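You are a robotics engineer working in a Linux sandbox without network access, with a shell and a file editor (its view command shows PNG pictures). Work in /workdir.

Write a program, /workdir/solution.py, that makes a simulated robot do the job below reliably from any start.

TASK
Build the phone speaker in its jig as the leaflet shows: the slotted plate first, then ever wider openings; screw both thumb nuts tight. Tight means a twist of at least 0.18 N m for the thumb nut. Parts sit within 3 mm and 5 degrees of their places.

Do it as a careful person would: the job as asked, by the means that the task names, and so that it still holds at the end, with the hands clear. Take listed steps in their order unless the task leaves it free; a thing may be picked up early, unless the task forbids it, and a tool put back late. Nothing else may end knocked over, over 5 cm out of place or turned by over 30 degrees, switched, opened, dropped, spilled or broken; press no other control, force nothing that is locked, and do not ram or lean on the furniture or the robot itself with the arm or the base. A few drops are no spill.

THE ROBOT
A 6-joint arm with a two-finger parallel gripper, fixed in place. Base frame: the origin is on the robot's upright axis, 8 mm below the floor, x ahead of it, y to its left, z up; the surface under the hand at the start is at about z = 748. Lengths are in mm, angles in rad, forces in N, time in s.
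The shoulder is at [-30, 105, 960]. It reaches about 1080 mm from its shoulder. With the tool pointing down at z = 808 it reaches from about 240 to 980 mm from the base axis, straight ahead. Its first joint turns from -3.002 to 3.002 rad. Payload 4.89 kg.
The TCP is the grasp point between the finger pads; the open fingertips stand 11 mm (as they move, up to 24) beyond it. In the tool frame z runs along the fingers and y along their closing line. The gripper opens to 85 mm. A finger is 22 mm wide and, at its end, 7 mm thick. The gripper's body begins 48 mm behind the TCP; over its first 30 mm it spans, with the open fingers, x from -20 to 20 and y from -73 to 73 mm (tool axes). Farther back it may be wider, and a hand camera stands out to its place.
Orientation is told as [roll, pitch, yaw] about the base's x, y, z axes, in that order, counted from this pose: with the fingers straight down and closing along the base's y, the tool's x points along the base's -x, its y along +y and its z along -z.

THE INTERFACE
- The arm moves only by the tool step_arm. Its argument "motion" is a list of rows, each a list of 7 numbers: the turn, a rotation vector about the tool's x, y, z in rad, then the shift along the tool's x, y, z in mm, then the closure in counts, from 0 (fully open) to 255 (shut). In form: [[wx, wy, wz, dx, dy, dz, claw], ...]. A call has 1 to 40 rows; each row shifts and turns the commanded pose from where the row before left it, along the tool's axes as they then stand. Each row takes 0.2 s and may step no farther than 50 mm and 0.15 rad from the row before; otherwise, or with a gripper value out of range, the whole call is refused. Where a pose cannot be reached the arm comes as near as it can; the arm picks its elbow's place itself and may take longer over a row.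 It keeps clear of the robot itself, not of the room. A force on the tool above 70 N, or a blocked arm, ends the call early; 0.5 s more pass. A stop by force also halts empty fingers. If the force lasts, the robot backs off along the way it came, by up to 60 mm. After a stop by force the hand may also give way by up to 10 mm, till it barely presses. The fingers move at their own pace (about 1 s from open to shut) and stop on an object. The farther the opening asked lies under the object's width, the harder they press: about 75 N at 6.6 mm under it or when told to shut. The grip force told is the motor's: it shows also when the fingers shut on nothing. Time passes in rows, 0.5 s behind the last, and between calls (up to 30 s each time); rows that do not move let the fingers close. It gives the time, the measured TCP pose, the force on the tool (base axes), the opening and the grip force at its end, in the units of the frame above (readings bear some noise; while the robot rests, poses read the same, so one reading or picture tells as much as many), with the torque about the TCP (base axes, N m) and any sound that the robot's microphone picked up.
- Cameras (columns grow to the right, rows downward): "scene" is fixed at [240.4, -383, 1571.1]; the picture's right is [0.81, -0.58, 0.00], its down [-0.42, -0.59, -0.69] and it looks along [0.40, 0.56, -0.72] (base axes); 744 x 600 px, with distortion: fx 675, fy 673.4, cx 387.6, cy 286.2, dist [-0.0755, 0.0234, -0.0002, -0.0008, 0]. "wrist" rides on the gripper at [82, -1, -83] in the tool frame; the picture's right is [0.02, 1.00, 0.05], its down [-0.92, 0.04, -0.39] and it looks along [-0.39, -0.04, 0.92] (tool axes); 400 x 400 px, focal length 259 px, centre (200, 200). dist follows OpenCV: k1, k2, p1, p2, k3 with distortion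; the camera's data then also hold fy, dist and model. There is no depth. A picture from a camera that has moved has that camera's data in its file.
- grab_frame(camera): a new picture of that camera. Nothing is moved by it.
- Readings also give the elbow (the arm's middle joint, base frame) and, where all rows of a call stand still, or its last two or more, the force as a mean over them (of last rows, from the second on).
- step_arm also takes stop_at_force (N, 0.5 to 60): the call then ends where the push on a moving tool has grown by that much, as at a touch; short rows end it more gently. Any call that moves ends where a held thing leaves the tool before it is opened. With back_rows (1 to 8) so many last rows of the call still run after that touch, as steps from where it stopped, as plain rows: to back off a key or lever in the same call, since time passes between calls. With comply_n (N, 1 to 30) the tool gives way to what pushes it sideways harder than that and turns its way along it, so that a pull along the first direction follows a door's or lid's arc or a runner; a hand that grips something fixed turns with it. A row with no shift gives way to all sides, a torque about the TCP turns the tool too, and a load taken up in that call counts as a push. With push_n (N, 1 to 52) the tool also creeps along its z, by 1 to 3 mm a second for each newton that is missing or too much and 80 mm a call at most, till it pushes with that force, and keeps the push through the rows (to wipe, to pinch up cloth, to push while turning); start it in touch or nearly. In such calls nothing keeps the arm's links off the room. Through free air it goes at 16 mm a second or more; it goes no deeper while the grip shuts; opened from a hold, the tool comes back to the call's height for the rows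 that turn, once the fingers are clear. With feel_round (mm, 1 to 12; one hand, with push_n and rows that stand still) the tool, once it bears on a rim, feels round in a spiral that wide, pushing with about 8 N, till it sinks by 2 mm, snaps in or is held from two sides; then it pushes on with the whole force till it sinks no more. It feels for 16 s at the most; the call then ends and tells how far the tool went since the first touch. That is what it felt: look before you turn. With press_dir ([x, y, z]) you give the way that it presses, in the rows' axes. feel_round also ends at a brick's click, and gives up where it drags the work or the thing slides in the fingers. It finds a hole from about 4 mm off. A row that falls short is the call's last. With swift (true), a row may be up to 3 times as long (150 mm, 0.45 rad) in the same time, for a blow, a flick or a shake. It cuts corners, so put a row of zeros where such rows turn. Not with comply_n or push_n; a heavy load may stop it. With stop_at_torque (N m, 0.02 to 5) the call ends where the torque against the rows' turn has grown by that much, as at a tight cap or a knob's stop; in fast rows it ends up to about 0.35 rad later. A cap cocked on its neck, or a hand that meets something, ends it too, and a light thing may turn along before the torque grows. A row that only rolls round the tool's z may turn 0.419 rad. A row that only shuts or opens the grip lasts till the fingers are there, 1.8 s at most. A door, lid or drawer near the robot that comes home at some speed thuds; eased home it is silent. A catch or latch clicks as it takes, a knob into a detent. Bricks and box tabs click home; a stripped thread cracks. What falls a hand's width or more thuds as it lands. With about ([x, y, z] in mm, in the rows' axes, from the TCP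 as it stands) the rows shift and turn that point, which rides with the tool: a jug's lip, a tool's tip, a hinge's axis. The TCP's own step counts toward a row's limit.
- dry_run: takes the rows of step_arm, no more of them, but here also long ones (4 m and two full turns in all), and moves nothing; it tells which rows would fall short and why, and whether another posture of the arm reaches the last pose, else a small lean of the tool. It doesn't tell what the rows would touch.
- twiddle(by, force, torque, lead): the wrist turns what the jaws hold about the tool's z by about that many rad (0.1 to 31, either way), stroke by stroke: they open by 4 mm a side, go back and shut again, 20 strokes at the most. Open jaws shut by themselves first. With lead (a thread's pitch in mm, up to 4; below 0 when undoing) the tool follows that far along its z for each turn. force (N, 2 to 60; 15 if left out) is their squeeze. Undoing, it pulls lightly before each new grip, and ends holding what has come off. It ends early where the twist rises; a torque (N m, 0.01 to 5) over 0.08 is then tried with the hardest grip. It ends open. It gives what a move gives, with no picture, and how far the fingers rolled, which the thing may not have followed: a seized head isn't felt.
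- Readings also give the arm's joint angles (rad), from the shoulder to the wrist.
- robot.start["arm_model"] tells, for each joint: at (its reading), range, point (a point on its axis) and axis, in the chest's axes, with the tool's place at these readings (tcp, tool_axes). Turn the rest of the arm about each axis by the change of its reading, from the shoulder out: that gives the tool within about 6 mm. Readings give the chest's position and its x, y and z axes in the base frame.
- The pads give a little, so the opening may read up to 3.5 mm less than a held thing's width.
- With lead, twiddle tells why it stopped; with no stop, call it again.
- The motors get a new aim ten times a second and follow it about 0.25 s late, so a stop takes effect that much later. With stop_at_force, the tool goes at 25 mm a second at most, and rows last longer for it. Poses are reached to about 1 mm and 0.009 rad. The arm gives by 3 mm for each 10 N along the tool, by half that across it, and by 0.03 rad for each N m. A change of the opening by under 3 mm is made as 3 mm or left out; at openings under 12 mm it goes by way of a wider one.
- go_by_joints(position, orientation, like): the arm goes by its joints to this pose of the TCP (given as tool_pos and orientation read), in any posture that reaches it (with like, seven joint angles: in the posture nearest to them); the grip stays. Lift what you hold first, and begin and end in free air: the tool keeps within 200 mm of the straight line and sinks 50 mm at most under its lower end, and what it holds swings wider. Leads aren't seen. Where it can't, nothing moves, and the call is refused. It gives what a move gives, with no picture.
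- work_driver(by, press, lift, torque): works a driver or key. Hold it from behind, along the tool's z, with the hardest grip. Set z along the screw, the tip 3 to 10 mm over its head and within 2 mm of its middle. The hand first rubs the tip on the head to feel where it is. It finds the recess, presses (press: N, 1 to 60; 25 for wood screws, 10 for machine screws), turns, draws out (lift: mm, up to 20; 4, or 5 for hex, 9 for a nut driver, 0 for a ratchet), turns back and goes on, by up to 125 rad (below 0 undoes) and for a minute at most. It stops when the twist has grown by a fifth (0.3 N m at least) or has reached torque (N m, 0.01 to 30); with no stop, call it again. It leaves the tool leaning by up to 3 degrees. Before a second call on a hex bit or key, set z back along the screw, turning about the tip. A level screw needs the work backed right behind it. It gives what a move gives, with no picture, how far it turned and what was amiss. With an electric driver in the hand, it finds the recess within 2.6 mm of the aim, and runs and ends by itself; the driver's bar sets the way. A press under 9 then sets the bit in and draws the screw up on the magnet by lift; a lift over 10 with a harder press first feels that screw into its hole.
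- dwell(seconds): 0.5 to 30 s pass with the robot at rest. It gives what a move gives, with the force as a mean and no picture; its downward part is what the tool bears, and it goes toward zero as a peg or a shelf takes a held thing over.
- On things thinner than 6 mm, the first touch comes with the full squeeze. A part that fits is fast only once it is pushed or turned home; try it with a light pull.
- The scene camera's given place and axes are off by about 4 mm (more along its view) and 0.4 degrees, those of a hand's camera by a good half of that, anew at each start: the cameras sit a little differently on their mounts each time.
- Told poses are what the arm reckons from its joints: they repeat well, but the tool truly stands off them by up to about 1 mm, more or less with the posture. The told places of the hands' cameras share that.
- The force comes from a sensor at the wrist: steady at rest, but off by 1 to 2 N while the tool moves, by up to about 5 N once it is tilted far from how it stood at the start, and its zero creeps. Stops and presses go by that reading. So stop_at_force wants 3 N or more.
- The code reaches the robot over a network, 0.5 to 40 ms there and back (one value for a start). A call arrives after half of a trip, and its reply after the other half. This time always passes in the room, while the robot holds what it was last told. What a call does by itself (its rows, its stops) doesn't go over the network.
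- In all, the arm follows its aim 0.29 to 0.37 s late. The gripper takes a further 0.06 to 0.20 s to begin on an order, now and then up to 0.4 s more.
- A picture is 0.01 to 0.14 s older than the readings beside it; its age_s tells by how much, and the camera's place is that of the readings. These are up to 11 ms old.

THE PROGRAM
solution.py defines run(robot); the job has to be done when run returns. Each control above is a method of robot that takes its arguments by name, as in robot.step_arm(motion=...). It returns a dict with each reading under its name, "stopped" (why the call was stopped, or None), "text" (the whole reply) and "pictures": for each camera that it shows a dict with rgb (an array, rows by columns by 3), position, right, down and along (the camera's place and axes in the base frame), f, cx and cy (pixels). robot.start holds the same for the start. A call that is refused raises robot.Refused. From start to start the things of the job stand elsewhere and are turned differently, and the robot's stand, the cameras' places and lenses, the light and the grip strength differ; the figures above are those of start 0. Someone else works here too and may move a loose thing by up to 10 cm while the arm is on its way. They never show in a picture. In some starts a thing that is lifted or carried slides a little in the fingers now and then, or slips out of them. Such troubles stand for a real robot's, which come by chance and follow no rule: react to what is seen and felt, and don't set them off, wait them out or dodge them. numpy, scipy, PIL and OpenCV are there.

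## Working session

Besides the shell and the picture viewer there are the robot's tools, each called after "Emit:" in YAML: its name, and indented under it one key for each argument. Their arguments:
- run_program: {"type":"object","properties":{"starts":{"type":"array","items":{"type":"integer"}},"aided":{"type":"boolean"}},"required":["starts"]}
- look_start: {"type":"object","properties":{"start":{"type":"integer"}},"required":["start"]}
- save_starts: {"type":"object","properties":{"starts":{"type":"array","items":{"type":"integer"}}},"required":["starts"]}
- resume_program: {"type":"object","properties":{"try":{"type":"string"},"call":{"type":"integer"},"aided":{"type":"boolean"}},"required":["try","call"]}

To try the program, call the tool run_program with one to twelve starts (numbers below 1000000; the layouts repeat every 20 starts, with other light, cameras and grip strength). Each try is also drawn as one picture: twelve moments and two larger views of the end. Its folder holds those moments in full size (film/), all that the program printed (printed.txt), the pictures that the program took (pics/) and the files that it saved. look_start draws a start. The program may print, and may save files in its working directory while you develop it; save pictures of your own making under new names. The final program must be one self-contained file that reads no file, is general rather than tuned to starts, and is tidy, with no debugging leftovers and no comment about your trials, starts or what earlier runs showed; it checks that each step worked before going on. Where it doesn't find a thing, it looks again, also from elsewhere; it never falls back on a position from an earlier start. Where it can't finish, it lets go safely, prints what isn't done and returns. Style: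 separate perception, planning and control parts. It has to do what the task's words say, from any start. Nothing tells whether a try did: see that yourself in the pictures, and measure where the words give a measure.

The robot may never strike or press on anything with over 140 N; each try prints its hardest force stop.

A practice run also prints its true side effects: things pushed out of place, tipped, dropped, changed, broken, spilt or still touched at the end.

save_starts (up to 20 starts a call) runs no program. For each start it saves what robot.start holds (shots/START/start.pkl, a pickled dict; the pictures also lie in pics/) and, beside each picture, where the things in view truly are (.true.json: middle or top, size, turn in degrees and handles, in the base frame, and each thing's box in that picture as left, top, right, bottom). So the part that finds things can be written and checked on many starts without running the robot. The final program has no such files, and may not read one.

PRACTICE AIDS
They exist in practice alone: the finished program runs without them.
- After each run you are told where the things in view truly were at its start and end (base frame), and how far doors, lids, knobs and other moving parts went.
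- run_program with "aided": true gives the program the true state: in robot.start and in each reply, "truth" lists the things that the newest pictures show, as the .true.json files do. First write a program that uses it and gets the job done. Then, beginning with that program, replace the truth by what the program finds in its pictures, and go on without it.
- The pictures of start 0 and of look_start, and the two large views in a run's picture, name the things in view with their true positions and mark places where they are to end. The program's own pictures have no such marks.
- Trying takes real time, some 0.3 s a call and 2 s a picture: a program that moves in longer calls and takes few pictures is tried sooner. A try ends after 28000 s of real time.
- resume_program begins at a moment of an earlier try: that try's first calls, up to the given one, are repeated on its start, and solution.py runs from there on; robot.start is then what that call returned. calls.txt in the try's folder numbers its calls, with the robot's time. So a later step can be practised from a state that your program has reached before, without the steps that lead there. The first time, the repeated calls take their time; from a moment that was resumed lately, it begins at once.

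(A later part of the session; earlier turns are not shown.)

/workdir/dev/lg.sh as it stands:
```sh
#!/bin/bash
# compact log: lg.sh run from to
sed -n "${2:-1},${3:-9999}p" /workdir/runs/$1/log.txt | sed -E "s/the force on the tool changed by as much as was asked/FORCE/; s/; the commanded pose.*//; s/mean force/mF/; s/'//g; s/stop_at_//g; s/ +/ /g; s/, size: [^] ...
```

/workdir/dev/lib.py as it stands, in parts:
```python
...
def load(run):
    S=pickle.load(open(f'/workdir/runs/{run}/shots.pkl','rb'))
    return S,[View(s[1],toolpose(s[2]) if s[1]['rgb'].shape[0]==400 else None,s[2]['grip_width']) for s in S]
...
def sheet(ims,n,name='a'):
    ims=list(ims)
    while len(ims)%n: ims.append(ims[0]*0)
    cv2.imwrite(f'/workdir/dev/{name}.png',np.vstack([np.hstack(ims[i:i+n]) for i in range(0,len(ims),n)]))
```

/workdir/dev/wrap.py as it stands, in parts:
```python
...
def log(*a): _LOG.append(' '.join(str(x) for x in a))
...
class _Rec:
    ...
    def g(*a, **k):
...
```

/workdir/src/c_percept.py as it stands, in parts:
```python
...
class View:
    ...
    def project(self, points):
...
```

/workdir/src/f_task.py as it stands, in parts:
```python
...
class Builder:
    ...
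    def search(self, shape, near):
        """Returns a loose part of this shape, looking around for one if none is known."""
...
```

```bash
cd /workdir; dev/lg.sh 012_start111 425 610 210 | grep -v "^>> refit\|^<< measure\|^>> search" 
```

```text
<< choose_grasp <grasp [ 613.87 -230.43 773.35] rv[-0. -0.] yaw -180.00 w23.5 o35.5 d10.0 c0.0> 
 #224 t291.2 step25 p[643.0,-214.4,911.6] o[0.004,0.0,0.005] F[-0.2,-0.3,-0.9] T[0.06,-0.02,0.0] w35.6 g0.1 mF: [0.04,-0.48,-0.77]
 #225 shot 59 wrist
<< refit <thumb nut [ 613.91 -231.71 768.56] rv[0. 0.] yaw 0.00 s1.00> 
<< choose_grasp <grasp [ 613.91 -231.71 768.56] rv[-0. -0.] yaw -180.00 w23.5 o35.5 d10.0 c0.0> 
 #226 t293.6 step8 p[616.3,-231.4,821.1] o[0.004,0.0,0.005] F[-0.4,0.0,-0.6] T[0.02,-0.04,0.01] w35.6 g0.0 
 #227 shot 60 wrist
<< refit <thumb nut [ 614.18 -231.91 768.56] rv[ 0. -0.] yaw 0.00 s0.97> 
 #228 t295.9 step8 {force: 5} p[616.3,-231.2,781.4] o[0.004,0.0,0.005] F[-0.5,-0.5,-0.9] T[0.07,-0.07,0.0] w35.6 g0.0 
 #229 t296.8 step1 p[616.3,-231.3,782.2] o[0.004,0.0,0.005] F[-0.3,-0.1,-0.3] T[0.01,-0.04,0.0] w35.6 g0.1 
 #230 t297.7 step1 p[615.5,-231.8,782.3] o[0.004,0.0,0.005] F[-0.1,-0.5,-0.7] T[0.07,-0.02,0.0] w35.6 g0.0 
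 #231 t298.6 step1 p[614.0,-231.4,783.6] o[-0.004,-0.005,-0.004] F[-0.2,-0.6,-1.5] T[0.09,-0.02,-0.01] w35.6 g0.2 
 #232 t300.5 step1 p[614.0,-231.4,783.6] o[-0.004,-0.005,-0.004] F[0.0,-0.7,-1.0] T[0.11,0.01,-0.01] w24.1 g19.9 mF: [0.1,-0.61,-1.17]
<< pick <thumb nut [-0.1 -0. 15.04] rv[ 0.23 -0.29] yaw 179.77 s0.97> 
>> start_thread [<thumb nut [-0.1 -0. 15.04] rv[ 0.23 -0.29] yaw 179.77 s0.97> 1]
 #233 t302.6 step28 p[608.8,-204.1,897.2] o[-0.005,0.0,0.3] F[-0.2,-0.4,-0.8] T[0.07,-0.04,0.01] w17.3 g0.1 heard: thud | stopped in row 8: the held thing left the tool
!! start_thread FAILED stopped in row 8: the held thing left the tool
>> let_go [<[ 614. -231.4 783.6] rv[0.23 0.29] yaw 179.77>]
 #234 t303.7 step1 p[608.8,-203.9,897.2] o[-0.005,0.0,0.302] F[0.0,-0.3,-1.0] T[0.06,-0.01,-0.01] w25.2 g0.1 mF: [-0.17,-0.41,-1.0]
 #235 t304.5 step1 p[609.1,-204.1,898.0] o[-0.005,0.0,0.302] F[0.0,-0.2,-1.0] T[0.04,-0.01,0.0] w25.2 g0.0 
<< let_go None 
>> nut_is_on [1]
 #236 t309.6 step22 p[503.9,46.3,897.8] o[0.0,0.0,2.602] F[0.2,-0.5,-0.7] T[0.08,0.03,-0.01] w25.2 g0.0 
 #237 shot 61 wrist
<< nut_is_on False 
>> measure_stud [1 2.60]
 #238 t311.3 step5 p[503.2,46.9,887.8] o[0.0,-0.002,2.602] F[0.4,-0.9,-0.1] T[0.15,0.07,0.0] w25.2 g0.1 
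 #239 shot 62 wrist
<< find_stud [569.4 9.98 842.86] moved [0. 0.1 0. ]
<< search <thumb nut [580.06 377.98 773.24] rv[0. 0.] yaw -0.00 s0.97> 
>> pick [<thumb nut [580.06 377.98 773.24] rv[0. 0.] yaw -0.00 s0.97>]
<< choose_grasp <grasp [580.06 377.98 773.24] rv[-0. 0.] yaw -120.00 w23.5 o35.5 d10.0 c0.0> 
 #240 t315.4 step16 p[580.0,410.2,912.6] o[-0.001,-0.002,1.047] F[-0.1,-0.4,-0.8] T[0.06,-0.04,0.0] w36.0 g0.1 mF: [-0.03,0.04,-0.78]
 #241 shot 63 wrist
<< refit <thumb nut [579.54 378.88 768.56] rv[0. 0.] yaw -0.00 s1.00> 
<< choose_grasp <grasp [579.54 378.88 768.56] rv[-0. -0.] yaw -135.00 w23.5 o35.5 d10.0 c0.0> 
 #242 t317.9 step9 p[579.8,379.3,822.3] o[0.0,-0.002,0.789] F[-0.2,-0.5,0.0] T[0.08,-0.02,0.02] w36.0 g0.0 
 #243 shot 64 wrist
<< refit <thumb nut [579.59 378.97 768.56] rv[-0. -0.] yaw 0.00 s0.99> 
 #244 t320.3 step8 {force: 5} p[579.4,379.0,782.3] o[0.0,-0.002,0.789] F[-0.4,-0.6,-0.6] T[0.09,-0.05,0.0] w36.0 g0.0 
 #245 t321.2 step1 p[579.1,378.8,783.1] o[0.0,-0.002,0.789] F[-0.2,-0.6,-0.8] T[0.1,-0.02,0.01] w36.0 g0.1 
 #246 t323.1 step1 p[580.8,377.3,783.5] o[-0.002,-0.003,0.782] F[2.0,-5.4,-0.6] T[-0.02,-0.14,-0.07] w23.8 g20.0 mF: [2.04,-4.32,-0.54]
<< pick <thumb nut [-0.27 0. 14.94] rv[-0.04 -0.2 ] yaw -135.19 s0.99> 
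>> start_thread [<thumb nut [-0.27 0. 14.94] rv[-0.04 -0.2 ] yaw -135.19 s0.99> 1]
 #247 t325.8 step21 p[576.1,243.3,897.8] o[-0.004,-0.002,1.452] F[0.0,0.3,-1.0] T[-0.03,0.02,0.0] w16.9 g0.1 heard: thud | stopped in row 11: the held thing left the tool
!! start_thread FAILED stopped in row 11: the held thing left the tool
>> let_go [<[580.8 377.3 783.5] rv[0.11 0.17] yaw -135.19>]
 #248 t326.9 step1 p[576.0,243.5,897.8] o[-0.004,0.0,1.452] F[0.0,0.2,-1.1] T[-0.01,0.01,-0.01] w24.8 g0.0 mF: [0.14,0.52,-1.06]
 #249 t327.7 step1 p[576.0,243.5,897.8] o[-0.002,0.0,1.452] F[0.2,0.5,-1.1] T[-0.06,0.05,0.0] w24.8 g0.0 
<< let_go None 
>> nut_is_on [1]
 #250 t331.0 step13 p[503.1,46.5,898.3] o[0.002,-0.003,2.6] F[0.0,0.2,-0.6] T[-0.01,0.0,-0.01] w24.8 g0.1 
 #251 shot 65 wrist
<< nut_is_on False 
>> measure_stud [1 2.60]
 #252 t332.7 step5 p[503.3,46.7,888.5] o[0.002,-0.003,2.6] F[-0.1,-0.4,-0.2] T[0.07,-0.02,0.0] w24.8 g0.0 
 #253 shot 66 wrist
<< find_stud [569.4 10.08 842.86] moved [0. 0.1 0. ]
 #254 t338.5 step25 p[616.1,267.7,999.3] o[-0.005,0.154,0.061] F[-0.3,0.0,-0.8] T[-0.01,-0.02,-0.01] w85.3 g0.1 mF: [-0.29,0.26,-0.74]
 #255 shot 67 wrist
<< find_nuts [<thumb nut [576.4 297.15 777.38] rv[-0. 0.] yaw 0.00 s1.00>] 
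<< find_nuts [] 
<< find_nuts [<thumb nut [576.77 297.72 772.79] rv[-0. 0.] yaw -0.00 s0.98>] 
<< search <thumb nut [576.77 297.72 772.79] rv[-0. 0.] yaw -0.00 s0.98> 
>> pick [<thumb nut [576.77 297.72 772.79] rv[-0. 0.] yaw -0.00 s0.98>]
<< choose_grasp <grasp [576.77 297.72 772.79] rv[-0. -0.] yaw -120.00 w23.5 o35.5 d10.0 c0.0> 
 #256 t342.6 step13 p[577.0,329.3,912.2] o[0.0,0.007,1.047] F[0.3,-0.8,-0.2] T[0.11,0.04,0.0] w36.0 g0.1 mF: [0.09,-0.31,-0.66]
 #257 shot 68 wrist
<< refit <thumb nut [577.67 298.18 768.56] rv[-0. 0.] yaw -0.00 s0.97> 
<< choose_grasp <grasp [577.67 298.18 768.56] rv[-0. -0.] yaw -75.00 w23.5 o35.5 d10.0 c0.0> 
 #258 t346.0 step13 p[577.1,298.0,822.5] o[0.003,0.003,1.833] F[-0.1,-0.4,-1.1] T[0.07,-0.01,0.0] w36.0 g0.1 
 #259 shot 69 wrist
<< refit <thumb nut [577.49 298.25 768.56] rv[0. 0.] yaw 0.00 s0.99> 
 #260 t348.4 step8 {force: 5} p[577.4,298.0,782.5] o[0.003,0.003,1.833] F[-0.5,-0.8,-0.8] T[0.13,-0.07,0.01] w36.0 g0.0 
 #261 t349.2 step1 p[577.3,297.9,783.9] o[0.003,0.003,1.833] F[-0.4,-0.5,-0.8] T[0.09,-0.06,0.0] w36.0 g0.0 
 #262 t351.2 step1 p[577.4,297.9,783.9] o[0.003,0.003,1.833] F[-0.5,-0.5,-0.8] T[0.1,-0.06,0.0] w24.1 g20.2 mF: [-0.4,-0.47,-0.76]
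<< pick <thumb nut [-0.36 0. 15.34] rv[0.21 0.12] yaw -74.98 s0.99> 
>> start_thread [<thumb nut [-0.36 0. 15.34] rv[0.21 0.12] yaw -74.98 s0.99> 1]
 #263 t355.1 step16 p[569.9,9.9,884.8] o[0.003,0.003,2.602] F[-0.3,-0.3,-1.1] T[0.06,-0.04,0.01] w24.1 g20.7 
 #264 t355.9 step1 p[567.2,5.9,875.4] o[0.003,0.002,2.602] F[-0.1,-0.3,-0.4] T[0.09,-0.01,0.01] w24.1 g19.9 
 #265 t356.8 step1 p[568.3,6.2,875.4] o[0.0,-0.003,2.602] F[-0.3,-0.7,2.5] T[0.04,0.03,0.0] w24.1 g20.5 
 #266 t357.7 step1 p[567.9,5.8,875.4] o[-0.003,-0.003,2.602] F[0.3,0.2,4.6] T[0.11,-0.04,0.02] w24.1 g20.5 
 #267 t358.6 step1 p[567.4,6.1,875.4] o[-0.002,0.007,2.602] F[0.9,-0.4,6.4] T[0.06,-0.02,0.01] w24.1 g20.4 
 #268 t359.4 step1 p[567.7,6.2,875.4] o[0.002,0.0,2.602] F[0.2,-2.5,9.1] T[0.11,0.02,0.0] w24.1 g20.4 
 #269 t360.3 step1 p[567.5,6.2,875.4] o[0.0,0.0,2.602] F[1.4,-1.2,11.8] T[0.15,0.02,0.01] w24.1 g20.4 
 #270 t361.6 step15 {force: 4} p[567.5,6.0,875.4] o[-0.004,-0.002,2.602] F[0.2,-0.5,0.7] T[0.13,0.04,0.02] w24.1 g19.9 stopped in row 4: FORCE
 #271 t362.4 step1 p[566.1,6.4,877.6] o[0.003,-0.004,2.602] F[-0.2,-0.5,-1.6] T[0.09,-0.02,0.0] w24.1 g20.8 
 #272 t363.3 step1 p[569.0,10.3,877.8] o[0.005,-0.004,2.602] F[0.1,-0.4,-0.7] T[0.07,0.02,-0.01] w24.1 g20.4 
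 #273 t364.2 step1 p[568.9,10.2,877.8] o[0.005,-0.005,2.602] F[0.5,-0.8,-1.1] T[0.12,0.07,0.0] w24.1 g20.4 
 #274 t365.1 step1 p[569.9,9.8,877.5] o[0.002,0.007,2.602] F[-0.3,-0.6,-1.3] T[0.09,-0.03,0.0] w24.1 g20.5 
 #275 t368.0 step15 {force: 4} p[570.1,9.8,873.2] o[0.005,0.009,2.602] F[0.6,-0.1,-0.1] T[-0.05,0.07,-0.01] w24.1 g19.6 stopped in row 12: FORCE
 #276 t374.5 step29 {push_n: 4,torque: 0.15} p[570.3,9.4,872.2] o[0.0,0.007,-3.089] F[1.4,0.6,2.1] T[0.08,-0.02,0.02] w24.1 g20.2 
 #277 t375.8 step1 p[569.9,9.3,870.9] o[0.003,0.0,-3.089] F[-0.4,-0.1,-0.5] T[0.04,-0.06,0.01] w33.8 g0.0 mF: [0.28,0.06,0.26]
<< start_thread None 
>> nut_is_on [1]
 #278 t384.4 step40 p[513.0,41.8,896.5] o[0.005,0.002,1.82] F[0.5,-0.6,-0.9] T[0.1,0.07,0.0] w33.8 g0.0 
 #279 t386.7 step8 p[502.7,47.3,896.8] o[0.005,0.002,2.595] F[0.1,-1.1,-0.6] T[0.18,0.01,0.0] w33.8 g0.1 
 #280 shot 70 wrist
<< nut_is_on True 
>> tighten [1]
 #281 t388.8 step7 p[569.9,9.5,885.8] o[0.005,-0.002,2.597] F[-0.2,-0.2,0.3] T[0.04,-0.04,0.0] w33.8 g0.1 
 #282 t390.3 step4 {force: 5} p[570.1,9.6,866.9] o[0.005,-0.002,2.597] F[-0.4,0.2,-0.5] T[-0.02,-0.06,0.01] w33.8 g0.1 
 #283 t391.2 step1 p[570.1,9.6,867.1] o[0.005,-0.002,2.597] F[-0.3,0.1,-0.5] T[0.0,-0.04,0.02] w33.8 g0.0 mF: [-0.37,0.22,-0.58]
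 #284 t392.1 step1 p[569.8,9.6,868.2] o[0.005,-0.002,2.597] F[-0.2,-0.8,-0.6] T[0.11,-0.02,0.0] w33.8 g0.0 
 #285 t394.0 step1 p[570.0,9.7,868.4] o[0.0,0.001,2.595] F[0.4,-0.7,-0.9] T[0.21,-0.14,-0.01] w23.0 g29.4 mF: [0.59,-0.52,-0.86]
 #286 t398.5 step17 {push_n: 4,torque: 0.12} p[570.1,9.2,867.2] o[-0.003,0.0,-3.094] F[-0.8,0.5,4.3] T[-0.01,0.05,0.02] w23.0 g29.4 
 #287 t400.2 step1 p[570.1,9.3,867.2] o[-0.003,0.0,-3.096] F[0.2,0.2,-0.8] T[-0.01,0.03,0.01] w33.8 g0.1 mF: [0.19,0.24,-0.68]
 #288 t408.9 step40 p[570.0,9.3,865.3] o[0.002,0.005,2.086] F[-0.6,0.2,-0.7] T[-0.01,-0.08,0.0] w33.8 g0.1 
 #289 t410.3 step4 p[570.0,9.3,865.4] o[0.004,0.005,2.602] F[-0.2,0.0,-0.9] T[0.01,-0.01,-0.02] w33.8 g0.1 
 #290 t411.2 step1 p[570.3,9.1,867.4] o[0.002,0.005,2.601] F[0.1,0.0,-1.4] T[0.01,0.01,-0.01] w33.8 g0.1 
 #291 t413.1 step1 p[570.5,9.3,867.5] o[-0.002,-0.003,2.601] F[0.5,0.2,-1.1] T[-0.02,0.05,-0.02] w22.7 g25.9 mF: [0.42,0.29,-1.22]
 #292 t417.6 step17 {push_n: 4,torque: 0.12} p[570.4,9.3,866.5] o[-0.002,0.0,-3.094] F[0.9,1.9,3.5] T[0.0,0.02,0.02] w22.7 g26.7 
 #293 t419.1 step1 p[570.5,9.4,866.5] o[-0.002,-0.001,-3.094] F[0.1,0.4,-1.4] T[-0.04,0.0,-0.01] w33.8 g0.0 mF: [0.01,0.27,-1.11]
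 #294 t427.8 step40 p[570.3,9.8,864.3] o[-0.002,0.003,2.084] F[-0.5,0.2,-1.0] T[-0.02,-0.07,0.0] w33.8 g0.1 
 #295 t429.3 step4 p[569.5,9.5,864.2] o[0.003,0.0,2.603] F[0.4,0.3,-0.8] T[-0.02,0.05,0.02] w33.8 g0.1 
 #296 t430.1 step1 p[570.0,9.1,866.2] o[0.002,0.002,2.603] F[0.1,-0.1,-1.2] T[0.03,0.02,0.0] w33.8 g0.1 
 #297 t432.1 step1 p[570.2,9.5,866.4] o[0.002,0.002,2.603] F[0.8,-0.1,-1.4] T[0.07,0.08,0.01] w23.8 g33.5 mF: [0.9,0.66,-1.14]
 #298 t436.2 step17 {push_n: 4,torque: 0.12} p[570.6,9.4,865.5] o[0.002,0.0,-3.098] F[-0.7,-0.5,4.2] T[0.13,0.04,0.02] w23.8 g32.7 
 #299 t437.6 step1 p[570.5,9.4,865.5] o[0.002,0.0,-3.1] F[-0.1,-1.0,-1.1] T[0.16,-0.03,0.0] w33.5 g0.2 mF: [-0.09,-0.78,-1.1]
 #300 t446.3 step40 p[570.4,9.4,863.0] o[0.002,-0.003,2.087] F[0.6,-0.4,-0.6] T[0.07,0.1,0.01] w33.5 g0.1 
 #301 t447.8 step4 p[570.4,9.3,863.1] o[0.002,-0.003,2.603] F[0.2,-0.5,-0.6] T[0.09,0.02,0.01] w33.5 g0.1 
 #302 t448.7 step1 p[570.3,9.1,865.1] o[0.002,-0.003,2.601] F[0.1,-0.5,-1.2] T[0.08,0.01,-0.01] w33.5 g0.1 
 #303 t449.6 step1 p[570.1,9.3,866.2] o[-0.007,0.0,2.601] F[0.2,-0.2,-1.0] T[0.03,0.02,-0.01] w33.5 g0.1 
 #304 t450.8 step1 p[570.1,9.3,866.3] o[-0.007,0.0,2.601] F[0.1,-0.1,-0.7] T[0.05,0.01,-0.01] w24.1 g27.3 mF: [0.03,-0.11,-0.93]
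 #305 t454.9 step17 {push_n: 4,torque: 0.12} p[570.4,9.3,865.3] o[-0.002,0.004,-3.095] F[-0.8,-0.2,3.9] T[0.08,0.04,0.03] w24.1 g27.5 
 #306 t456.4 step1 p[570.3,9.4,865.3] o[-0.002,0.004,-3.097] F[-0.3,-0.3,-0.9] T[0.06,-0.03,0.0] w33.8 g0.0 mF: [-0.03,-0.27,-0.93]
 #307 t465.1 step40 p[570.4,9.7,863.2] o[0.004,0.003,2.082] F[0.5,0.5,-0.8] T[-0.05,0.08,0.01] w33.8 g0.1 
 #308 t466.6 step4 p[570.4,9.8,863.1] o[0.005,0.002,2.601] F[0.0,-0.7,-0.9] T[0.11,0.01,0.01] w33.8 g0.1 
 #309 t467.4 step1 p[570.1,8.9,865.4] o[0.0,-0.005,2.601] F[0.2,-0.5,-1.0] T[0.1,0.02,0.0] w33.8 g0.0 
 #310 t469.4 step1 p[570.4,9.4,865.5] o[0.0,-0.007,2.601] F[0.7,0.0,-0.8] T[0.05,0.05,-0.01] w23.0 g26.7 mF: [0.69,0.42,-0.95]
 #311 t472.0 step17 {push_n: 4,torque: 0.12} p[570.3,9.3,865.0] o[0.003,-0.003,-0.283] F[1.0,0.2,-1.6] T[0.09,0.02,-0.17] w22.0 g25.0 stopped in row 11: the torque grew by the amount asked
 #312 t473.1 step2 p[569.8,9.4,865.1] o[0.004,-0.002,-0.361] F[-1.2,-0.6,-0.5] T[0.1,0.02,0.23] w22.0 g23.9 
 #313 t474.1 step2 p[569.8,9.4,865.0] o[0.004,-0.002,-0.461] F[-0.3,-0.5,-1.1] T[-0.01,0.02,0.3] w22.0 g24.3 
 #314 t475.4 step1 p[569.8,9.4,865.1] o[0.004,-0.002,-0.469] F[0.0,-0.5,-1.2] T[0.08,0.0,0.0] w33.5 g0.1 mF: [-0.01,-0.43,-1.35]
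<< tighten None 
<< add_nut None 
>> add_nut [-1]
>> nut_is_on [-1]
 #315 t482.1 step30 p[491.7,153.1,898.1] o[0.002,0.003,2.842] F[0.5,-1.1,-0.9] T[0.17,0.07,-0.01] w33.5 g0.2 
 #316 shot 71 wrist
<< nut_is_on False 
>> measure_stud [-1 2.85]
 #317 t483.8 step5 p[491.7,152.9,887.4] o[0.002,0.003,2.84] F[0.3,-0.3,-0.8] T[0.06,0.05,-0.01] w33.5 g0.1 
 #318 shot 72 wrist
<< find_stud [563.41 133.27 842.86] moved [0.6 0.4 0. ]
 #319 t490.0 step27 p[604.4,157.2,998.9] o[0.003,0.152,0.054] F[0.4,0.5,-0.4] T[-0.07,0.08,0.01] w85.3 g0.1 mF: [0.28,0.42,-0.32]
 #320 shot 73 wrist
<< find_nuts [] 
<< find_nuts [] 
<< find_nuts [] 
 #321 t492.5 step7 p[663.2,98.5,999.2] o[0.003,0.152,0.054] F[-0.1,0.5,-0.3] T[-0.07,0.02,0.0] w85.3 g0.0 mF: [0.48,0.09,-0.37]
 #322 shot 74 wrist
<< find_nuts [<thumb nut [568.43 6.68 842.78] rv[-0. 0.] yaw -0.00 s0.82>] 
<< find_nuts [] 
<< find_nuts [] 
<< search <thumb nut [568.43 6.68 842.78] rv[-0. 0.] yaw -0.00 s0.82> 
>> pick [<thumb nut [568.43 6.68 842.78] rv[-0. 0.] yaw -0.00 s0.82>]
<< choose_grasp <grasp [568.43 6.68 842.78] rv[ 0. -0.] yaw -150.00 w23.5 o35.5 d6.0 c2.0> 
 #323 t496.0 step9 p[585.1,34.3,981.5] o[-0.004,0.0,0.52] F[0.4,0.0,-0.1] T[0.03,0.05,0.0] w36.4 g0.1 mF: [0.09,-0.16,-0.41]
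 #324 shot 75 wrist
<< refit <thumb nut [569.4 9.18 849.27] rv[-0. 0.] yaw -0.00 s0.98> 
<< choose_grasp <grasp [569.4 9.18 849.27] rv[ 0. -0.] yaw -150.00 w23.5 o35.5 d6.0 c2.0> 
 #325 t498.2 step7 p[570.3,9.5,902.6] o[-0.003,0.002,0.518] F[0.4,-0.4,-0.4] T[0.07,0.06,0.01] w36.4 g0.0 mF: [0.82,-0.59,-0.59]
 #326 shot 76 wrist
<< refit <thumb nut [569.03 9.23 850.3 ] rv[0. 0.] yaw -0.00 s0.98> 
 #327 t500.3 step7 {force: 5} p[570.2,9.7,867.9] o[-0.003,0.002,0.518] F[0.4,-1.3,-0.5] T[0.19,0.06,0.01] w36.4 g0.0 
 #328 t501.2 step1 p[570.1,9.7,869.1] o[-0.003,0.002,0.518] F[0.4,-0.9,-0.6] T[0.14,0.06,0.0] w36.4 g0.1 
 #329 t502.1 step1 p[569.4,9.1,868.8] o[-0.003,0.0,0.518] F[0.2,-0.4,-1.1] T[0.08,0.04,0.0] w36.4 g0.1 
 #330 t503.6 step1 p[569.4,9.1,868.8] o[0.007,0.002,0.518] F[-0.2,0.0,-0.6] T[0.08,0.03,-0.01] w23.8 g20.9 mF: [0.26,-0.3,-0.54]
<< pick <thumb nut [ 0.22 -0. 18.5 ] rv[-0.29 0.3 ] yaw -150.32 s0.98> 
>> start_thread [<thumb nut [ 0.22 -0. 18.5 ] rv[-0.29 0.3 ] yaw -150.32 s0.98> -1]
 #331 t508.6 step22 p[565.0,133.9,887.4] o[0.0,0.005,2.84] F[0.5,-0.4,0.7] T[0.05,0.01,0.04] w22.7 g20.2 
```

```bash
cd /workdir; for r in 105 106 108; do echo == $r; n=$(grep -n "torque grew" runs/012_start$r/log.txt | head -1 | cut -d: -f1); m=$(grep -n "<< tighten" runs/012_start$r/log.txt | head -1 | cut -d: -f1); dev/lg.sh 012_start$r $((n-1)) $m 135 | awk '{print}' | sed -E 's/ t[0-9.]+//; s/p\[[0-9.-]+,[0-9.-]+,/z[/; s/o\[[0-9.-]+,[0-9.-]+,/y[/; s/F\[[^]]*\]//; s/T\[[0-9.-]+,[0-9.-]+,/T[/' | head -24; done
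```

```text
== 105
 #290 step1 z[871.6] y[2.969]  T[0.0] w23.9 g46.7 mF: [-0.03,-0.22,-0.33]
 #291 step17 {push_n: 4,torque: 0.12} z[870.5] y[-2.684]  T[-0.09] w22.8 g42.5 sto
 #292 step1 z[870.5] y[-2.679]  T[0.0] w34.0 g0.0 mF: [-0.1,-0.38,-0.4]
 #293 step40 z[870.4] y[2.457]  T[0.0] w34.0 g0.1 
 #294 step4 z[870.4] y[2.974]  T[0.01] w34.0 g0.1 
 #295 step1 z[871.5] y[2.974]  T[-0.01] w34.0 g0.1 
 #296 step1 z[871.5] y[2.965]  T[-0.01] w34.0 g0.1 
 #297 step1 z[871.6] y[2.963]  T[-0.04] w23.9 g36.9 mF: [0.17,0.21,-0.39]
 #298 step17 {push_n: 4,torque: 0.12} z[871.5] y[2.634]  T[-0.08] w22.8 g34.0 
 #299 step2 z[871.5] y[2.564]  T[0.1] w22.8 g33.8 
 #300 step2 z[871.5] y[2.463]  T[0.09] w22.8 g33.8 
 #301 step2 z[871.5] y[2.363]  T[0.1] w22.8 g34.1 
 #302 step2 z[871.5] y[2.264]  T[0.1] w22.8 g34.2 
 #303 step2 z[871.5] y[2.162]  T[0.09] w22.8 g33.6 
 #304 step2 z[871.5] y[2.061]  T[0.09] w22.8 g33.6 
 #305 step2 z[871.4] y[1.964]  T[0.11] w22.8 g33.5 
 #306 step2 z[871.4] y[1.864]  T[0.12] w22.8 g34.0 
 #307 step2 z[871.4] y[1.765]  T[0.13] w22.8 g33.5 
 #308 step2 z[871.4] y[1.665]  T[0.13] w22.8 g33.9 
 #309 step2 z[871.4] y[1.566]  T[0.12] w22.8 g34.3 
 #310 step2 z[871.4] y[1.466]  T[0.12] w22.8 g33.7 
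 #311 step2 z[871.3] y[1.365]  T[0.13] w22.8 g33.6 
 #312 step2 z[871.2] y[1.268]  T[0.11] w22.8 g33.6 
 #313 step2 z[871.2] y[1.167]  T[0.12] w22.8 g33.6 
== 106
 #297 step1 z[865.0] y[2.45]  T[0.01] w24.5 g58.5 mF: [-0.01,0.07,-0.18]
 #298 step17 {push_n: 4,torque: 0.12} z[864.2] y[-1.834]  T[-0.1] w24.1 g56.9 sto
 #299 step2 z[864.2] y[-1.922]  T[0.13] w24.1 g56.7 
 #300 step2 z[864.2] y[-2.023]  T[0.11] w24.1 g56.7 
 #301 step2 z[864.2] y[-2.124]  T[0.13] w24.1 g56.7 
 #302 step2 z[864.2] y[-2.224]  T[0.12] w24.1 g56.8 
 #303 step2 z[864.2] y[-2.321]  T[0.14] w24.1 g56.7 
 #304 step2 z[864.2] y[-2.421]  T[0.15] w24.1 g57.0 
 #305 step2 z[864.1] y[-2.52]  T[0.13] w24.1 g56.8 
 #306 step2 z[864.0] y[-2.623]  T[0.15] w24.1 g56.6 
 #307 step2 z[864.0] y[-2.721]  T[0.16] w24.1 g57.0 
 #308 step2 z[863.9] y[-2.822]  T[0.14] w24.1 g57.1 
 #309 step2 z[864.0] y[-2.922]  T[0.17] w24.1 g56.9 
 #310 step2 z[864.0] y[-3.021]  T[0.16] w24.1 g57.0 
 #311 step2 z[864.0] y[-3.12]  T[0.15] w24.1 g56.2 
 #312 step2 z[863.9] y[3.063]  T[0.19] w24.1 g56.4 
 #313 step1 z[863.9] y[3.059]  T[0.02] w34.7 g0.0 mF: [-0.64,0.07,-0.2]
 #314 step40 z[863.8] y[1.927]  T[0.01] w34.7 g0.2 
 #315 step4 z[864.1] y[2.445]  T[0.01] w34.7 g0.0 
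 #316 step1 z[865.0] y[2.444]  T[0.01] w34.7 g0.1 
 #317 step1 z[865.0] y[2.444]  T[0.0] w24.5 g58.2 mF: [-0.16,-0.49,-0.25]
 #318 step17 {push_n: 4,torque: 0.12} z[865.1] y[2.269]  T[-0.15] w24.1 g54.
 #319 step2 z[865.1] y[2.192]  T[0.18] w24.1 g54.8 
 #320 step2 z[865.1] y[2.093]  T[0.19] w24.1 g54.2 
== 108
 #302 step1 z[880.4] y[2.663]  T[-0.03] w24.4 g86.2 mF: [0.83,0.3,0.04]
 #303 step17 {push_n: 4,torque: 0.12} z[880.2] y[-0.365]  T[-0.24] w23.7 g79.6 st
 #304 step2 z[880.2] y[-0.407]  T[0.23] w23.7 g78.2 
 #305 step1 z[880.2] y[-0.415]  T[-0.03] w35.2 g0.1 mF: [-0.13,0.13,0.21]
<< tighten None 
```

```bash
cd /workdir; cat > dev/nutz.py <<'E'
import sys,re
for d in sys.argv[1:]:
    L=open(d+'/log.txt').read().splitlines(); o=[]
    sc=float(re.search(r'L([\d.]+) ',[l for l in L if l.startswith('<< survey')][0]).group(1))/160
    for i,l in enumerate(L):
        if l.startswith('<< find_stud ['): tip=[float(x) for x in re.findall(r'-?\d+\.\d*',l)][2]
        if l.startswith('<< pick'):
            m=re.search(r'w([\d.]+) g([\d.]+)',L[i-1])
            if 'nut' not in l:
                if 'plate 1' in l: o.append('plate w%s g%s'%m.groups())
                continue
            hz=[float(x) for x in re.findall(r'-?\d+\.\d*',l)][2]
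            for j in range(i+1,len(L)):
                if L[j].startswith('!!'): break
                if "'stop_at_force': 4" in L[j]:
                    z=float(re.search(r' p\[[^]]*,([\d.]+)\]',L[j]).group(1)); o.append('| nut w%s g%s'%m.groups()+' ref-exp %.1f'%(z-tip-14*sc-hz)); break
    print(d[5:],'scale %.3f'%sc,*o)
E
python dev/nutz.py runs/012_*
```

```text
012_start102 scale 0.986 plate w55.1 g47.1
012_start104 scale 0.990 plate w55.2 g70.1 | nut w25.1 g89.7 ref-exp 0.1 | nut w25.7 g88.6 ref-exp 0.1
012_start105 scale 0.955 plate w53.2 g28.6 | nut w24.3 g28.2 ref-exp -0.1 | nut w22.8 g27.7 ref-exp -0.3
012_start106 scale 0.985 plate w55.1 g58.1 | nut w24.1 g46.1 ref-exp -0.2 | nut w25.2 g57.7 ref-exp -0.1 | nut w23.5 g45.5 ref-exp 0.1
012_start108 scale 0.974 plate w54.3 g68.2 | nut w24.4 g66.7 ref-exp 0.1 | nut w23.1 g52.0 ref-exp -0.3
012_start109 scale 0.934 plate w51.9 g45.4 | nut w22.8 g42.6 ref-exp -0.2 | nut w23.9 g53.6 ref-exp -0.0
012_start110 scale 1.000 plate w56.0 g26.6 | nut w24.1 g25.8 ref-exp 0.1 | nut w26.0 g33.5 ref-exp 0.1
012_start111 scale 0.925 plate w51.5 g19.7 | nut w24.1 g20.2 ref-exp 4.2 | nut w23.8 g20.9 ref-exp 3.3 | nut w23.0 g20.4 ref-exp -2.9 | nut w22.7 g19.8 ref-exp -2.6
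```

```bash
cd /workdir; cat > dev/tq.py <<'E'
import sys,re
for d in sys.argv[1:]:
    L=open(d+'/log.txt').read().splitlines(); o=[]; on=False
    for i,l in enumerate(L):
        if l.startswith('RAMP'): o.append('\n   '+l[:250]); continue
        if l.startswith('>> tighten'): on=True; o.append('\n   ')
        if l.startswith('<< tighten') or l.startswith('!! tighten'): on=False
        if on and l.startswith('  #') and ' T[' in l:
            T=re.search(r' T\[[^]]*,([-\d.]+)\]',l).group(1); g=float(re.search(r' g([\d.]+)',l).group(1))
            if 'push_n' in l: o.append('~'+T+('!' if 'grew' in l else ''))
            elif g>5 and ('step2' in l or 'step3' in l): o.append(T.replace('0.','.'))
    print(d[5:],*o)
E
python dev/tq.py runs/012_start10[45689] runs/012_start110; cat dev/x3.py
```

```text
012_start104 
    ~0.03 ~0.04 ~0.03 ~0.06 ~0.04 ~-0.14! .18 .23 .32 
    ~0.02 ~0.03 ~0.04 ~0.03 ~0.05 ~-0.13! .25 .29 
   RAMP
012_start105 
    ~0.03 ~0.02 ~0.02 ~0.02 ~0.02 ~0.01 ~-0.09! ~-0.08! .1 .09 .1 .1 .09 .09 .11 .12 .13 .13 .12 .12 .13 .11 .12 .14 .13 .14 .15 .14 .13 .15 .46 
    ~0.02 ~0.01 ~0.02 ~0.01 ~0.01 ~0.02 ~-0.08! .07 .1 .08 .09 .09 .11 ~-0.08! .1 .09 .11 .09 .12 .14 .1 .13 .12 .13 .13 .14 .12 .13 .52 
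   RAMP
012_start106 
    ~0.04 ~0.04 ~0.03 ~0.04 ~0.03 ~0.04 ~-0.1! .13 .11 .13 .12 .14 .15 .13 .15 .16 .14 .17 .16 .15 .19 ~-0.15! .18 .19 .19 .19 .18 .19 .21 .21 .22 .23 .84 
    ~0.03 ~0.03 ~0.04 ~0.04 ~0.04 ~0.04 ~-0.04! .09 .07 .07 .08 .11 .1 .08 .08 .09 .11 .13 .12 .11 .11 .11 .12 .11 .13 .15 .15 .16 ~-0.12! .16 .16 .15 .21 .19 .21 .93 
   RAMP
012_start108 
    ~-0.02 ~-0.03 ~-0.03 ~-0.03 ~-0.03 ~-0.02 ~-0.24! .23 
    ~-0.02 ~-0.02 ~-0.03 ~-0.03 ~-0.02 ~-0.04 ~-0.24! .27 
   RAMP
012_start109 
    ~0.02 ~0.02 ~0.01 ~0.0 ~0.0 ~-0.08! .14 .2 .23 .29 
    ~0.01 ~0.01 ~0.01 ~0.01 ~0.01 ~-0.15! .12 .15 .18 .27 
   RAMP
012_start110 
    ~0.02 ~0.02 ~0.02 ~0.01 ~0.01 ~-0.11! .2 .1 .01 .14 .22 .27 
    ~0.03 ~0.01 ~0.04 ~0.02 ~0.02 ~-0.13! .24 .19 .34 
   RAMP
_run0=run
def run(robot):
    B=_run0(robot); arm=B.arm; bench=B.bench; side=-1
    width = 2 * NUT_RADIUS * bench.scale
    top=bench.stud_tip(side); top[2]=bench.seat(NUT).pose.p[2]
    grip = tool_pose(top + (fingertip_reach(width) - 10.0 * bench.scale) * UP, bench.heading+0.5)
    B.travel(grip.raised(18)); arm.settle(grip,.9); arm.set_opening(0); log('RAMP')
    for i in range(22):
        arm.roll(0.1,step=0.05)
        if arm.twist>1.2 or arm.room_to_roll<0.2: break
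    arm.set_opening(36); arm.move(arm.aim.raised(100))
```

```bash
cd /workdir; ls runs/012_start105; for r in 104 105 106 108 109 110; do echo -n "$r: "; sed -n '/^RAMP/,$p' runs/012_start$r/log.txt | grep -o 'T\[[^]]*\]' | sed -E 's/.*,//; s/\]//; s/^0//' | tr '\n' ' '; echo; done; tail -c 1500 runs/012_start105/printed.txt
```

```text
calls.txt
film
film.png
log.txt
pics
printed.txt
shots.pkl
solution.py
state.pkl
104: .33 .41 .43 .43 .62 .58 .56 .67 .91 .91 .89 .86 .91 1.21 .02 .0 
105: .06 -0.06 .2 .7 .53 .42 .3 .16 .04 -0.08 .26 .69 .52 .39 .27 .15 .01 -0.07 .38 .6 .51 .34 .0 -0.01 
106: 1.04 .91 .76 .6 .44 .27 .12 .86 1.03 .9 .74 .58 .43 .24 .25 .93 1.02 .89 .71 .57 .39 .18 .01 .0 
108: .3 .36 .4 .48 .52 .6 .69 .55 .33 .09 -0.16 .47 .75 .81 .88 .92 .97 1.07 1.14 1.19 1.25 -0.03 -0.04 
109: .35 .42 .38 .41 .54 .36 .17 .17 .61 .65 .69 .73 .77 .83 .91 1.05 1.05 1.05 1.12 1.16 1.18 1.02 -0.01 -0.02 
110: .39 .34 .51 .49 .55 .56 .5 .42 .33 .21 .1 -0.07 .44 .66 .52 .46 .36 .25 .14 -0.01 .21 .7 .01 .0 
```

```bash
cd /workdir; cat > dev/turns.py <<'E'
import sys,re,numpy as np
for d in sys.argv[1:]:
    L=open(d+'/log.txt').read().splitlines(); o=[]; tot=0; y0=0; cur=''
    sc=float(re.search(r'L([\d.]+) ',[l for l in L if l.startswith('<< survey')][0]).group(1))/160
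    for i,l in enumerate(L):
        if l.startswith('RAMP'): break
        if l.startswith('>> '): cur=l.split()[1]
        if l.startswith('>> start_thread'): tot=0; zs=[]; sinks=[]
        if l.startswith('<< tighten'): o.append('end %.2f'%(tot/2/np.pi)+' sinks '+' '.join(sinks)+'\n')
        if l.startswith('  #') and ' T[' in l:
            y=float(re.search(r' o\[[^]]*,([-\d.]+)\]',l).group(1)); g=float(re.search(r' g([\d.]+)',l).group(1)); z=float(re.search(r' p\[[^]]*,([\d.]+)\]',l).group(1))
            if cur=='start_thread' and "'stop_at_force': 4" in l: zs.append(z)
            if 'push_n' in l or (cur=='tighten' and g>5 and 'step2' in l):
                if tot==0: o.append('entry %.1f'%(zs[0]-zs[-1]))
                tot+=(y0-y)%(2*np.pi)
                if 'push_n' in l: sinks.append('%.1f'%(z0-z))
                if 'grew' in l: o.append('stop %.2f'%(tot/2/np.pi))
            y0=y; z0=z
    print(d[5:],'scale %.3f protr %.2f\n'%(sc,7.3*sc),*o,end='')
E
python dev/turns.py runs/012_start10[45689] runs/012_start11?
```

```text
012_start104 scale 0.990 protr 7.23
 entry 2.0 stop 5.75 end 5.79 sinks 0.9 0.9 0.9 0.8 1.3 1.0 0.2
 entry 2.0 stop 5.76 end 5.78 sinks 1.0 0.9 0.8 1.3 0.9 0.8 0.3
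012_start105 scale 0.955 protr 6.97
 entry 1.0 stop 7.25 stop 7.30 end 7.66 sinks 1.4 1.1 0.9 0.9 1.0 0.9 1.3 1.1 0.1
 entry 0.8 stop 7.16 stop 7.29 end 7.52 sinks 1.0 1.0 1.0 1.0 1.0 1.0 1.4 0.9 0.1
012_start106 scale 0.985 protr 7.19
 entry 1.1 stop 7.03 stop 7.28 end 7.45 sinks 1.1 1.2 1.0 0.8 1.1 0.9 0.8 0.8 -0.1
 entry 0.9 stop 6.93 stop 7.28 end 7.38 sinks 0.9 0.8 0.7 0.8 0.9 1.0 0.7 0.6 0.1
012_start108 scale 0.974 protr 7.11
 entry 0.8 stop 6.83 end 6.84 sinks 1.0 1.0 0.9 0.9 1.0 1.1 0.9 0.2
 entry 0.9 stop 6.79 end 6.80 sinks 1.0 1.0 0.9 0.7 0.9 1.1 1.0 0.4
012_start109 scale 0.934 protr 6.82
 entry 1.4 stop 6.07 end 6.13 sinks 0.8 0.8 1.0 0.6 0.9 0.6 0.7
 entry 1.5 stop 6.07 end 6.13 sinks 0.9 0.5 0.8 0.9 0.8 0.8 0.6
012_start110 scale 1.000 protr 7.30
 entry 1.8 stop 5.86 end 5.94 sinks 1.0 1.0 0.8 0.8 1.1 0.9 1.0
 entry 1.9 stop 5.85 end 5.88 sinks 1.0 0.8 1.0 1.1 0.9 0.8 0.5
012_start111 scale 0.925 protr 6.75
 entry 2.2 stop 4.99 end 5.02 sinks 1.0 1.2 1.0 0.9 1.0 0.5
```

```bash
cd /workdir; python - <<'E'
import pickle,json,glob,numpy as np
np.set_printoptions(precision=2,suppress=True,linewidth=170)
s=pickle.load(open('shots/0/start.pkl','rb'))
m=s['arm_model']; print(json.dumps(m)[:1400])
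R=[]
for k in range(60):
    f=glob.glob(f'shots/{k}/pics/*scene.true.json')
    t=json.load(open(f[0]))
    t=t if isinstance(t,list) else t.get('things',t)
    if k==0: print(t[:2])
    r=[np.hypot(*(x.get('middle') or x.get('top'))[:2]) for x in t if 'plate' in x['name'] or 'nut' in x['name']]
    R.append((min(r),max(r)))
R=np.array(R); print(R[:20].T.round()); print(R.min(0),R.max(0))
E
```

```text
{"at": [0.71209, 0.159, 0.0, 1.68791, 1.84516, 1.57132, 0.71157], "range": [[-2.96706, 2.96706], [-1.65806, 1.95477], [0.0, 0.0], [0.03491, 2.86234], [-1.15192, 4.76475], [-2.96706, 2.96706], [-3.05433, 3.05433]], "point": [[60.0, 0.0, 0.0], [-30.2, 104.5, 0.0], [-30.2, 104.5, 0.0], [106.4, 49.3, 419.6], [391.9, 295.7, 312.8], [308.9, 391.9, 312.8], [384.5, 457.0, 212.6]], "axis": [[0.0, 0.0, 1.0], [-0.6534, 0.757, 0.0], [0.0, 0.0, 0.0], [-0.6534, 0.757, 0.0], [0.6534, -0.757, 0.0], [-0.757, -0.6534, 0.0018], [-0.001, -0.0017, -1.0]], "slides": [false, false, false, false, false, false, false], "tcp": [384.4, 456.8, 70.5], "tool_axes": [[-1.0, -0.0005, 0.001], [-0.0005, 1.0, -0.0017], [-0.001, -0.0017, -1.0]]}
[{'name': 'phone slot plate', 'centre': [744.0, 349.0, 780.0], 'size': [157.0, 55.0, 12.0], 'yaw': -74.0, 'tilt': 0, 'foot_top_z': [774.0, 786.0], 'box': [337, 206, 423, 261]}, {'name': 'horn plate', 'centre': [846.0, -62.0, 777.0], 'size': [157.0, 55.0, 9.0], 'yaw': -68.0, 'tilt': 4, 'foot_top_z': [767.0, 787.0], 'box': [538, 324, 650, 390]}]Traceback (most recent call last):
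  File "<stdin>", line 11, in <module>
TypeError: 'NoneType' object is not subscriptable
```

```bash
cd /workdir; python - <<'E'
import pickle,json,glob,numpy as np
np.set_printoptions(precision=2,suppress=True,linewidth=170)
R=[]
for k in range(60):
    f=glob.glob(f'shots/{k}/pics/*scene.true.json')
    t=json.load(open(f[0]))
    t=t if isinstance(t,list) else t.get('things',t)
    r=[np.hypot(*x['centre'][:2]) for x in t if 'plate' in x['name'] or 'nut' in x['name']]
    R.append((min(r),max(r)))
R=np.array(R); print(R[:20].T.round()); print(R.min(0),R.max(0))
m=pickle.load(open('shots/0/start.pkl','rb'))['arm_model']
P=np.array(m['point']); a=m['at'][0]; Rz=np.array([[np.cos(a),np.sin(a),0],[-np.sin(a),np.cos(a),0],[0,0,1]])
Q=(np.vstack([P,m['tcp']])-P[0])@Rz.T; print(Q)
L1=np.hypot(*(Q[3]-Q[1])[[0,2]]); L2=np.hypot(*(Q[4]-Q[3])[[0,2]]); print(L1,L2)
for z in (770,808,850,900,950,1000,1100):
  o=[]
  for lean in (0,.15,.3,.5):
    d=(Q[-1]-Q[4])[[0,2]]; c,s=np.cos(lean),np.sin(lean); d=np.array([c*d[0]-s*d[1],s*d[0]+c*d[1]])
    r=np.sqrt((L1+L2)**2-(z-960-d[1])**2)+d[0]; o.append(round(np.hypot(r,Q[-1][1])))
  print(z,o)
E
```

```text
[[625. 541. 653. 558. 688. 630. 549. 630. 654. 611. 564. 578. 603. 622. 607. 673. 668. 657. 647. 627.]
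 [848. 803. 861. 765. 912. 866. 773. 833. 885. 818. 801. 782. 775. 870. 791. 894. 852. 853. 857. 852.]]
[541.41 765.29] [687.88 911.69]
[[  0.     0.     0.  ]
 [  0.   138.04   0.  ]
 [  0.   138.04   0.  ]
 [ 67.34   7.   419.6 ]
 [444.46   6.98 312.8 ]
 [444.49 134.03 312.8 ]
 [544.26 133.91 212.6 ]
 [544.05 133.83  70.5 ]]
424.9687854962363 391.95592775825713
770 [925, 960, 993, 1029]
808 [921, 958, 991, 1029]
850 [916, 953, 988, 1027]
900 [906, 944, 980, 1023]
950 [893, 933, 970, 1015]
1000 [876, 917, 956, 1003]
1100 [832, 876, 918, 971]
```

```bash
cd /workdir; ls runs/012_start111/film | tr '\n' ' '; grep -c "left the tool" runs/*/log.txt | tr '\n' ' '; grep -h "left the tool" runs/00*/log.txt runs/01[01]*/log.txt runs/012_start108/log.txt | cut -c1-200; dev/lg.sh 012_start111 700 745 170 | grep "nut\|shot" | head -20
```

```text
00_0s.png 01_36s.png 02_73s.png 03_110s.png 04_156s.png 05_222s.png 06_276s.png 07_384s.png 08_536s.png 09_663s.png 10_782s.png 11_869s.png runs/005_start7/log.txt:3 runs/008_start100/log.txt:0 runs/008_start101/log.txt:0 runs/008_start103/log.txt:0 runs/008_start107/log.txt:0 runs/009_start100/log.txt:0 runs/009_start101/log.txt:0 runs/009_start103/log.txt:0 runs/009_start7/log.txt:0 runs/010_start100/log.txt:0 runs/011_start100/log.txt:1 runs/012_start102/log.txt:0 runs/012_start104/log.txt:0 runs/012_start105/log.txt:0 runs/012_start106/log.txt:0 runs/012_start108/log.txt:2 runs/012_start109/log.txt:0 runs/012_start110/log.txt:0 runs/012_start111/log.txt:4   #139 t214.0 step13  p[599.1,86.2,889.8] o[-0.002,-0.005,1.771] F[-1.2,0.1,0.0] T[-0.03,-0.16,0.0] w50.4 g0.1 stopped in row 13: the held thing left the tool; the commanded pose is now the measured o
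  #141 t214.7 step2  p[600.8,87.7,890.7] o[0.063,0.007,1.778] F[-1.0,0.7,0.0] T[-0.11,-0.14,0.01] w51.1 g0.1 stopped in row 1: the held thing left the tool; the commanded pose is now the measured one
  #184 t273.2 step18 {'stop_at_force': 12} p[602.2,89.4,878.0] o[-0.002,0.009,1.773] F[-1.4,-0.1,0.6] T[-0.01,-0.19,0.0] w48.4 g0.0 stopped in row 12: the held thing left the tool; the commanded pose 
  #80 t438.8 step2  p[619.2,10.0,883.4] o[-0.127,-0.019,2.941] F[0.2,1.6,1.3] T[0.0,0.0,-0.05] w14.8 g0.9 stopped in row 2: the held thing left the tool; the commanded pose is now the measured one
  #122 t179.6 step15  p[748.5,-2.9,916.6] o[0.002,0.005,1.52] F[0.5,-0.1,0.3] T[0.03,0.06,-0.01] w7.5 g0.4 stopped in row 9: the held thing left the tool; the commanded pose is now the measured one
!! lower_onto_studs FAILED stopped in row 9: the held thing left the tool; the commanded pose is now the measured one
<< find_nuts [] 
 #404 shot 83 wrist
<< find_nuts [<thumb nut [ 625.38 -258.51 770.84] rv[ 0. -0.] yaw -0.00 s0.85>] 
<< find_nuts [] 
<< find_nuts [<thumb nut [ 625.61 -261.09 765.19] rv[0. 0.] yaw -0.00 s0.85>] 
<< search <thumb nut [ 625.61 -261.09 765.19] rv[0. 0.] yaw -0.00 s0.85> 
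>> pick [<thumb nut [ 625.61 -261.09 765.19] rv[0. 0.] yaw -0.00 s0.85>]
 #406 shot 84 wrist
>> refit [[.] <thumb nut [ 625.61 -261.09 765.19] rv[0. 0.] yaw -0.00 s0.85>]
<< refit <thumb nut [ 625.36 -260.92 768.56] rv[ 0. -0.] yaw 0.00 s0.87> 
 #408 shot 85 wrist
>> refit [[. .] <thumb nut [ 625.36 -260.92 768.56] rv[ 0. -0.] yaw 0.00 s0.87>]
!! refit FAILED the thumb nut is no longer where it was
!! pick FAILED the thumb nut is no longer where it was
>> nut_is_on [-1]
 #410 shot 86 wrist
<< nut_is_on False 
 #412 shot 87 wrist
>> search [thumb nut [ 625.61 -261.09 765.19]]
 #414 shot 88 wrist
```

```bash
cd /workdir; python - <<'E'
exec(open('dev/lib.py').read())
S,V=load('012_start111')
ims=[]
for i,p in ((59,[614,-231.9,768.5]),(60,[614,-231.9,768.5]),(83,[625.4,-261,768.5]),(84,[625.4,-261,768.5]),(85,[625.4,-261,768.5]),(76,[569.4,9.2,849])):
    v=V[i]; c=v.project(np.array(p)); r=22*259/np.linalg.norm(v.camera.p-p)
    M=np.array([[130/r,0,130-c[0]*130/r],[0,130/r,130-c[1]*130/r]])
    ims.append(cv2.warpAffine(np.clip(S[i][1]['rgb'][:,:,::-1]*1.6,0,255).astype('uint8'),M,(260,260),flags=cv2.INTER_CUBIC))
sheet(ims,3)
E
```

```text
(no output)
```

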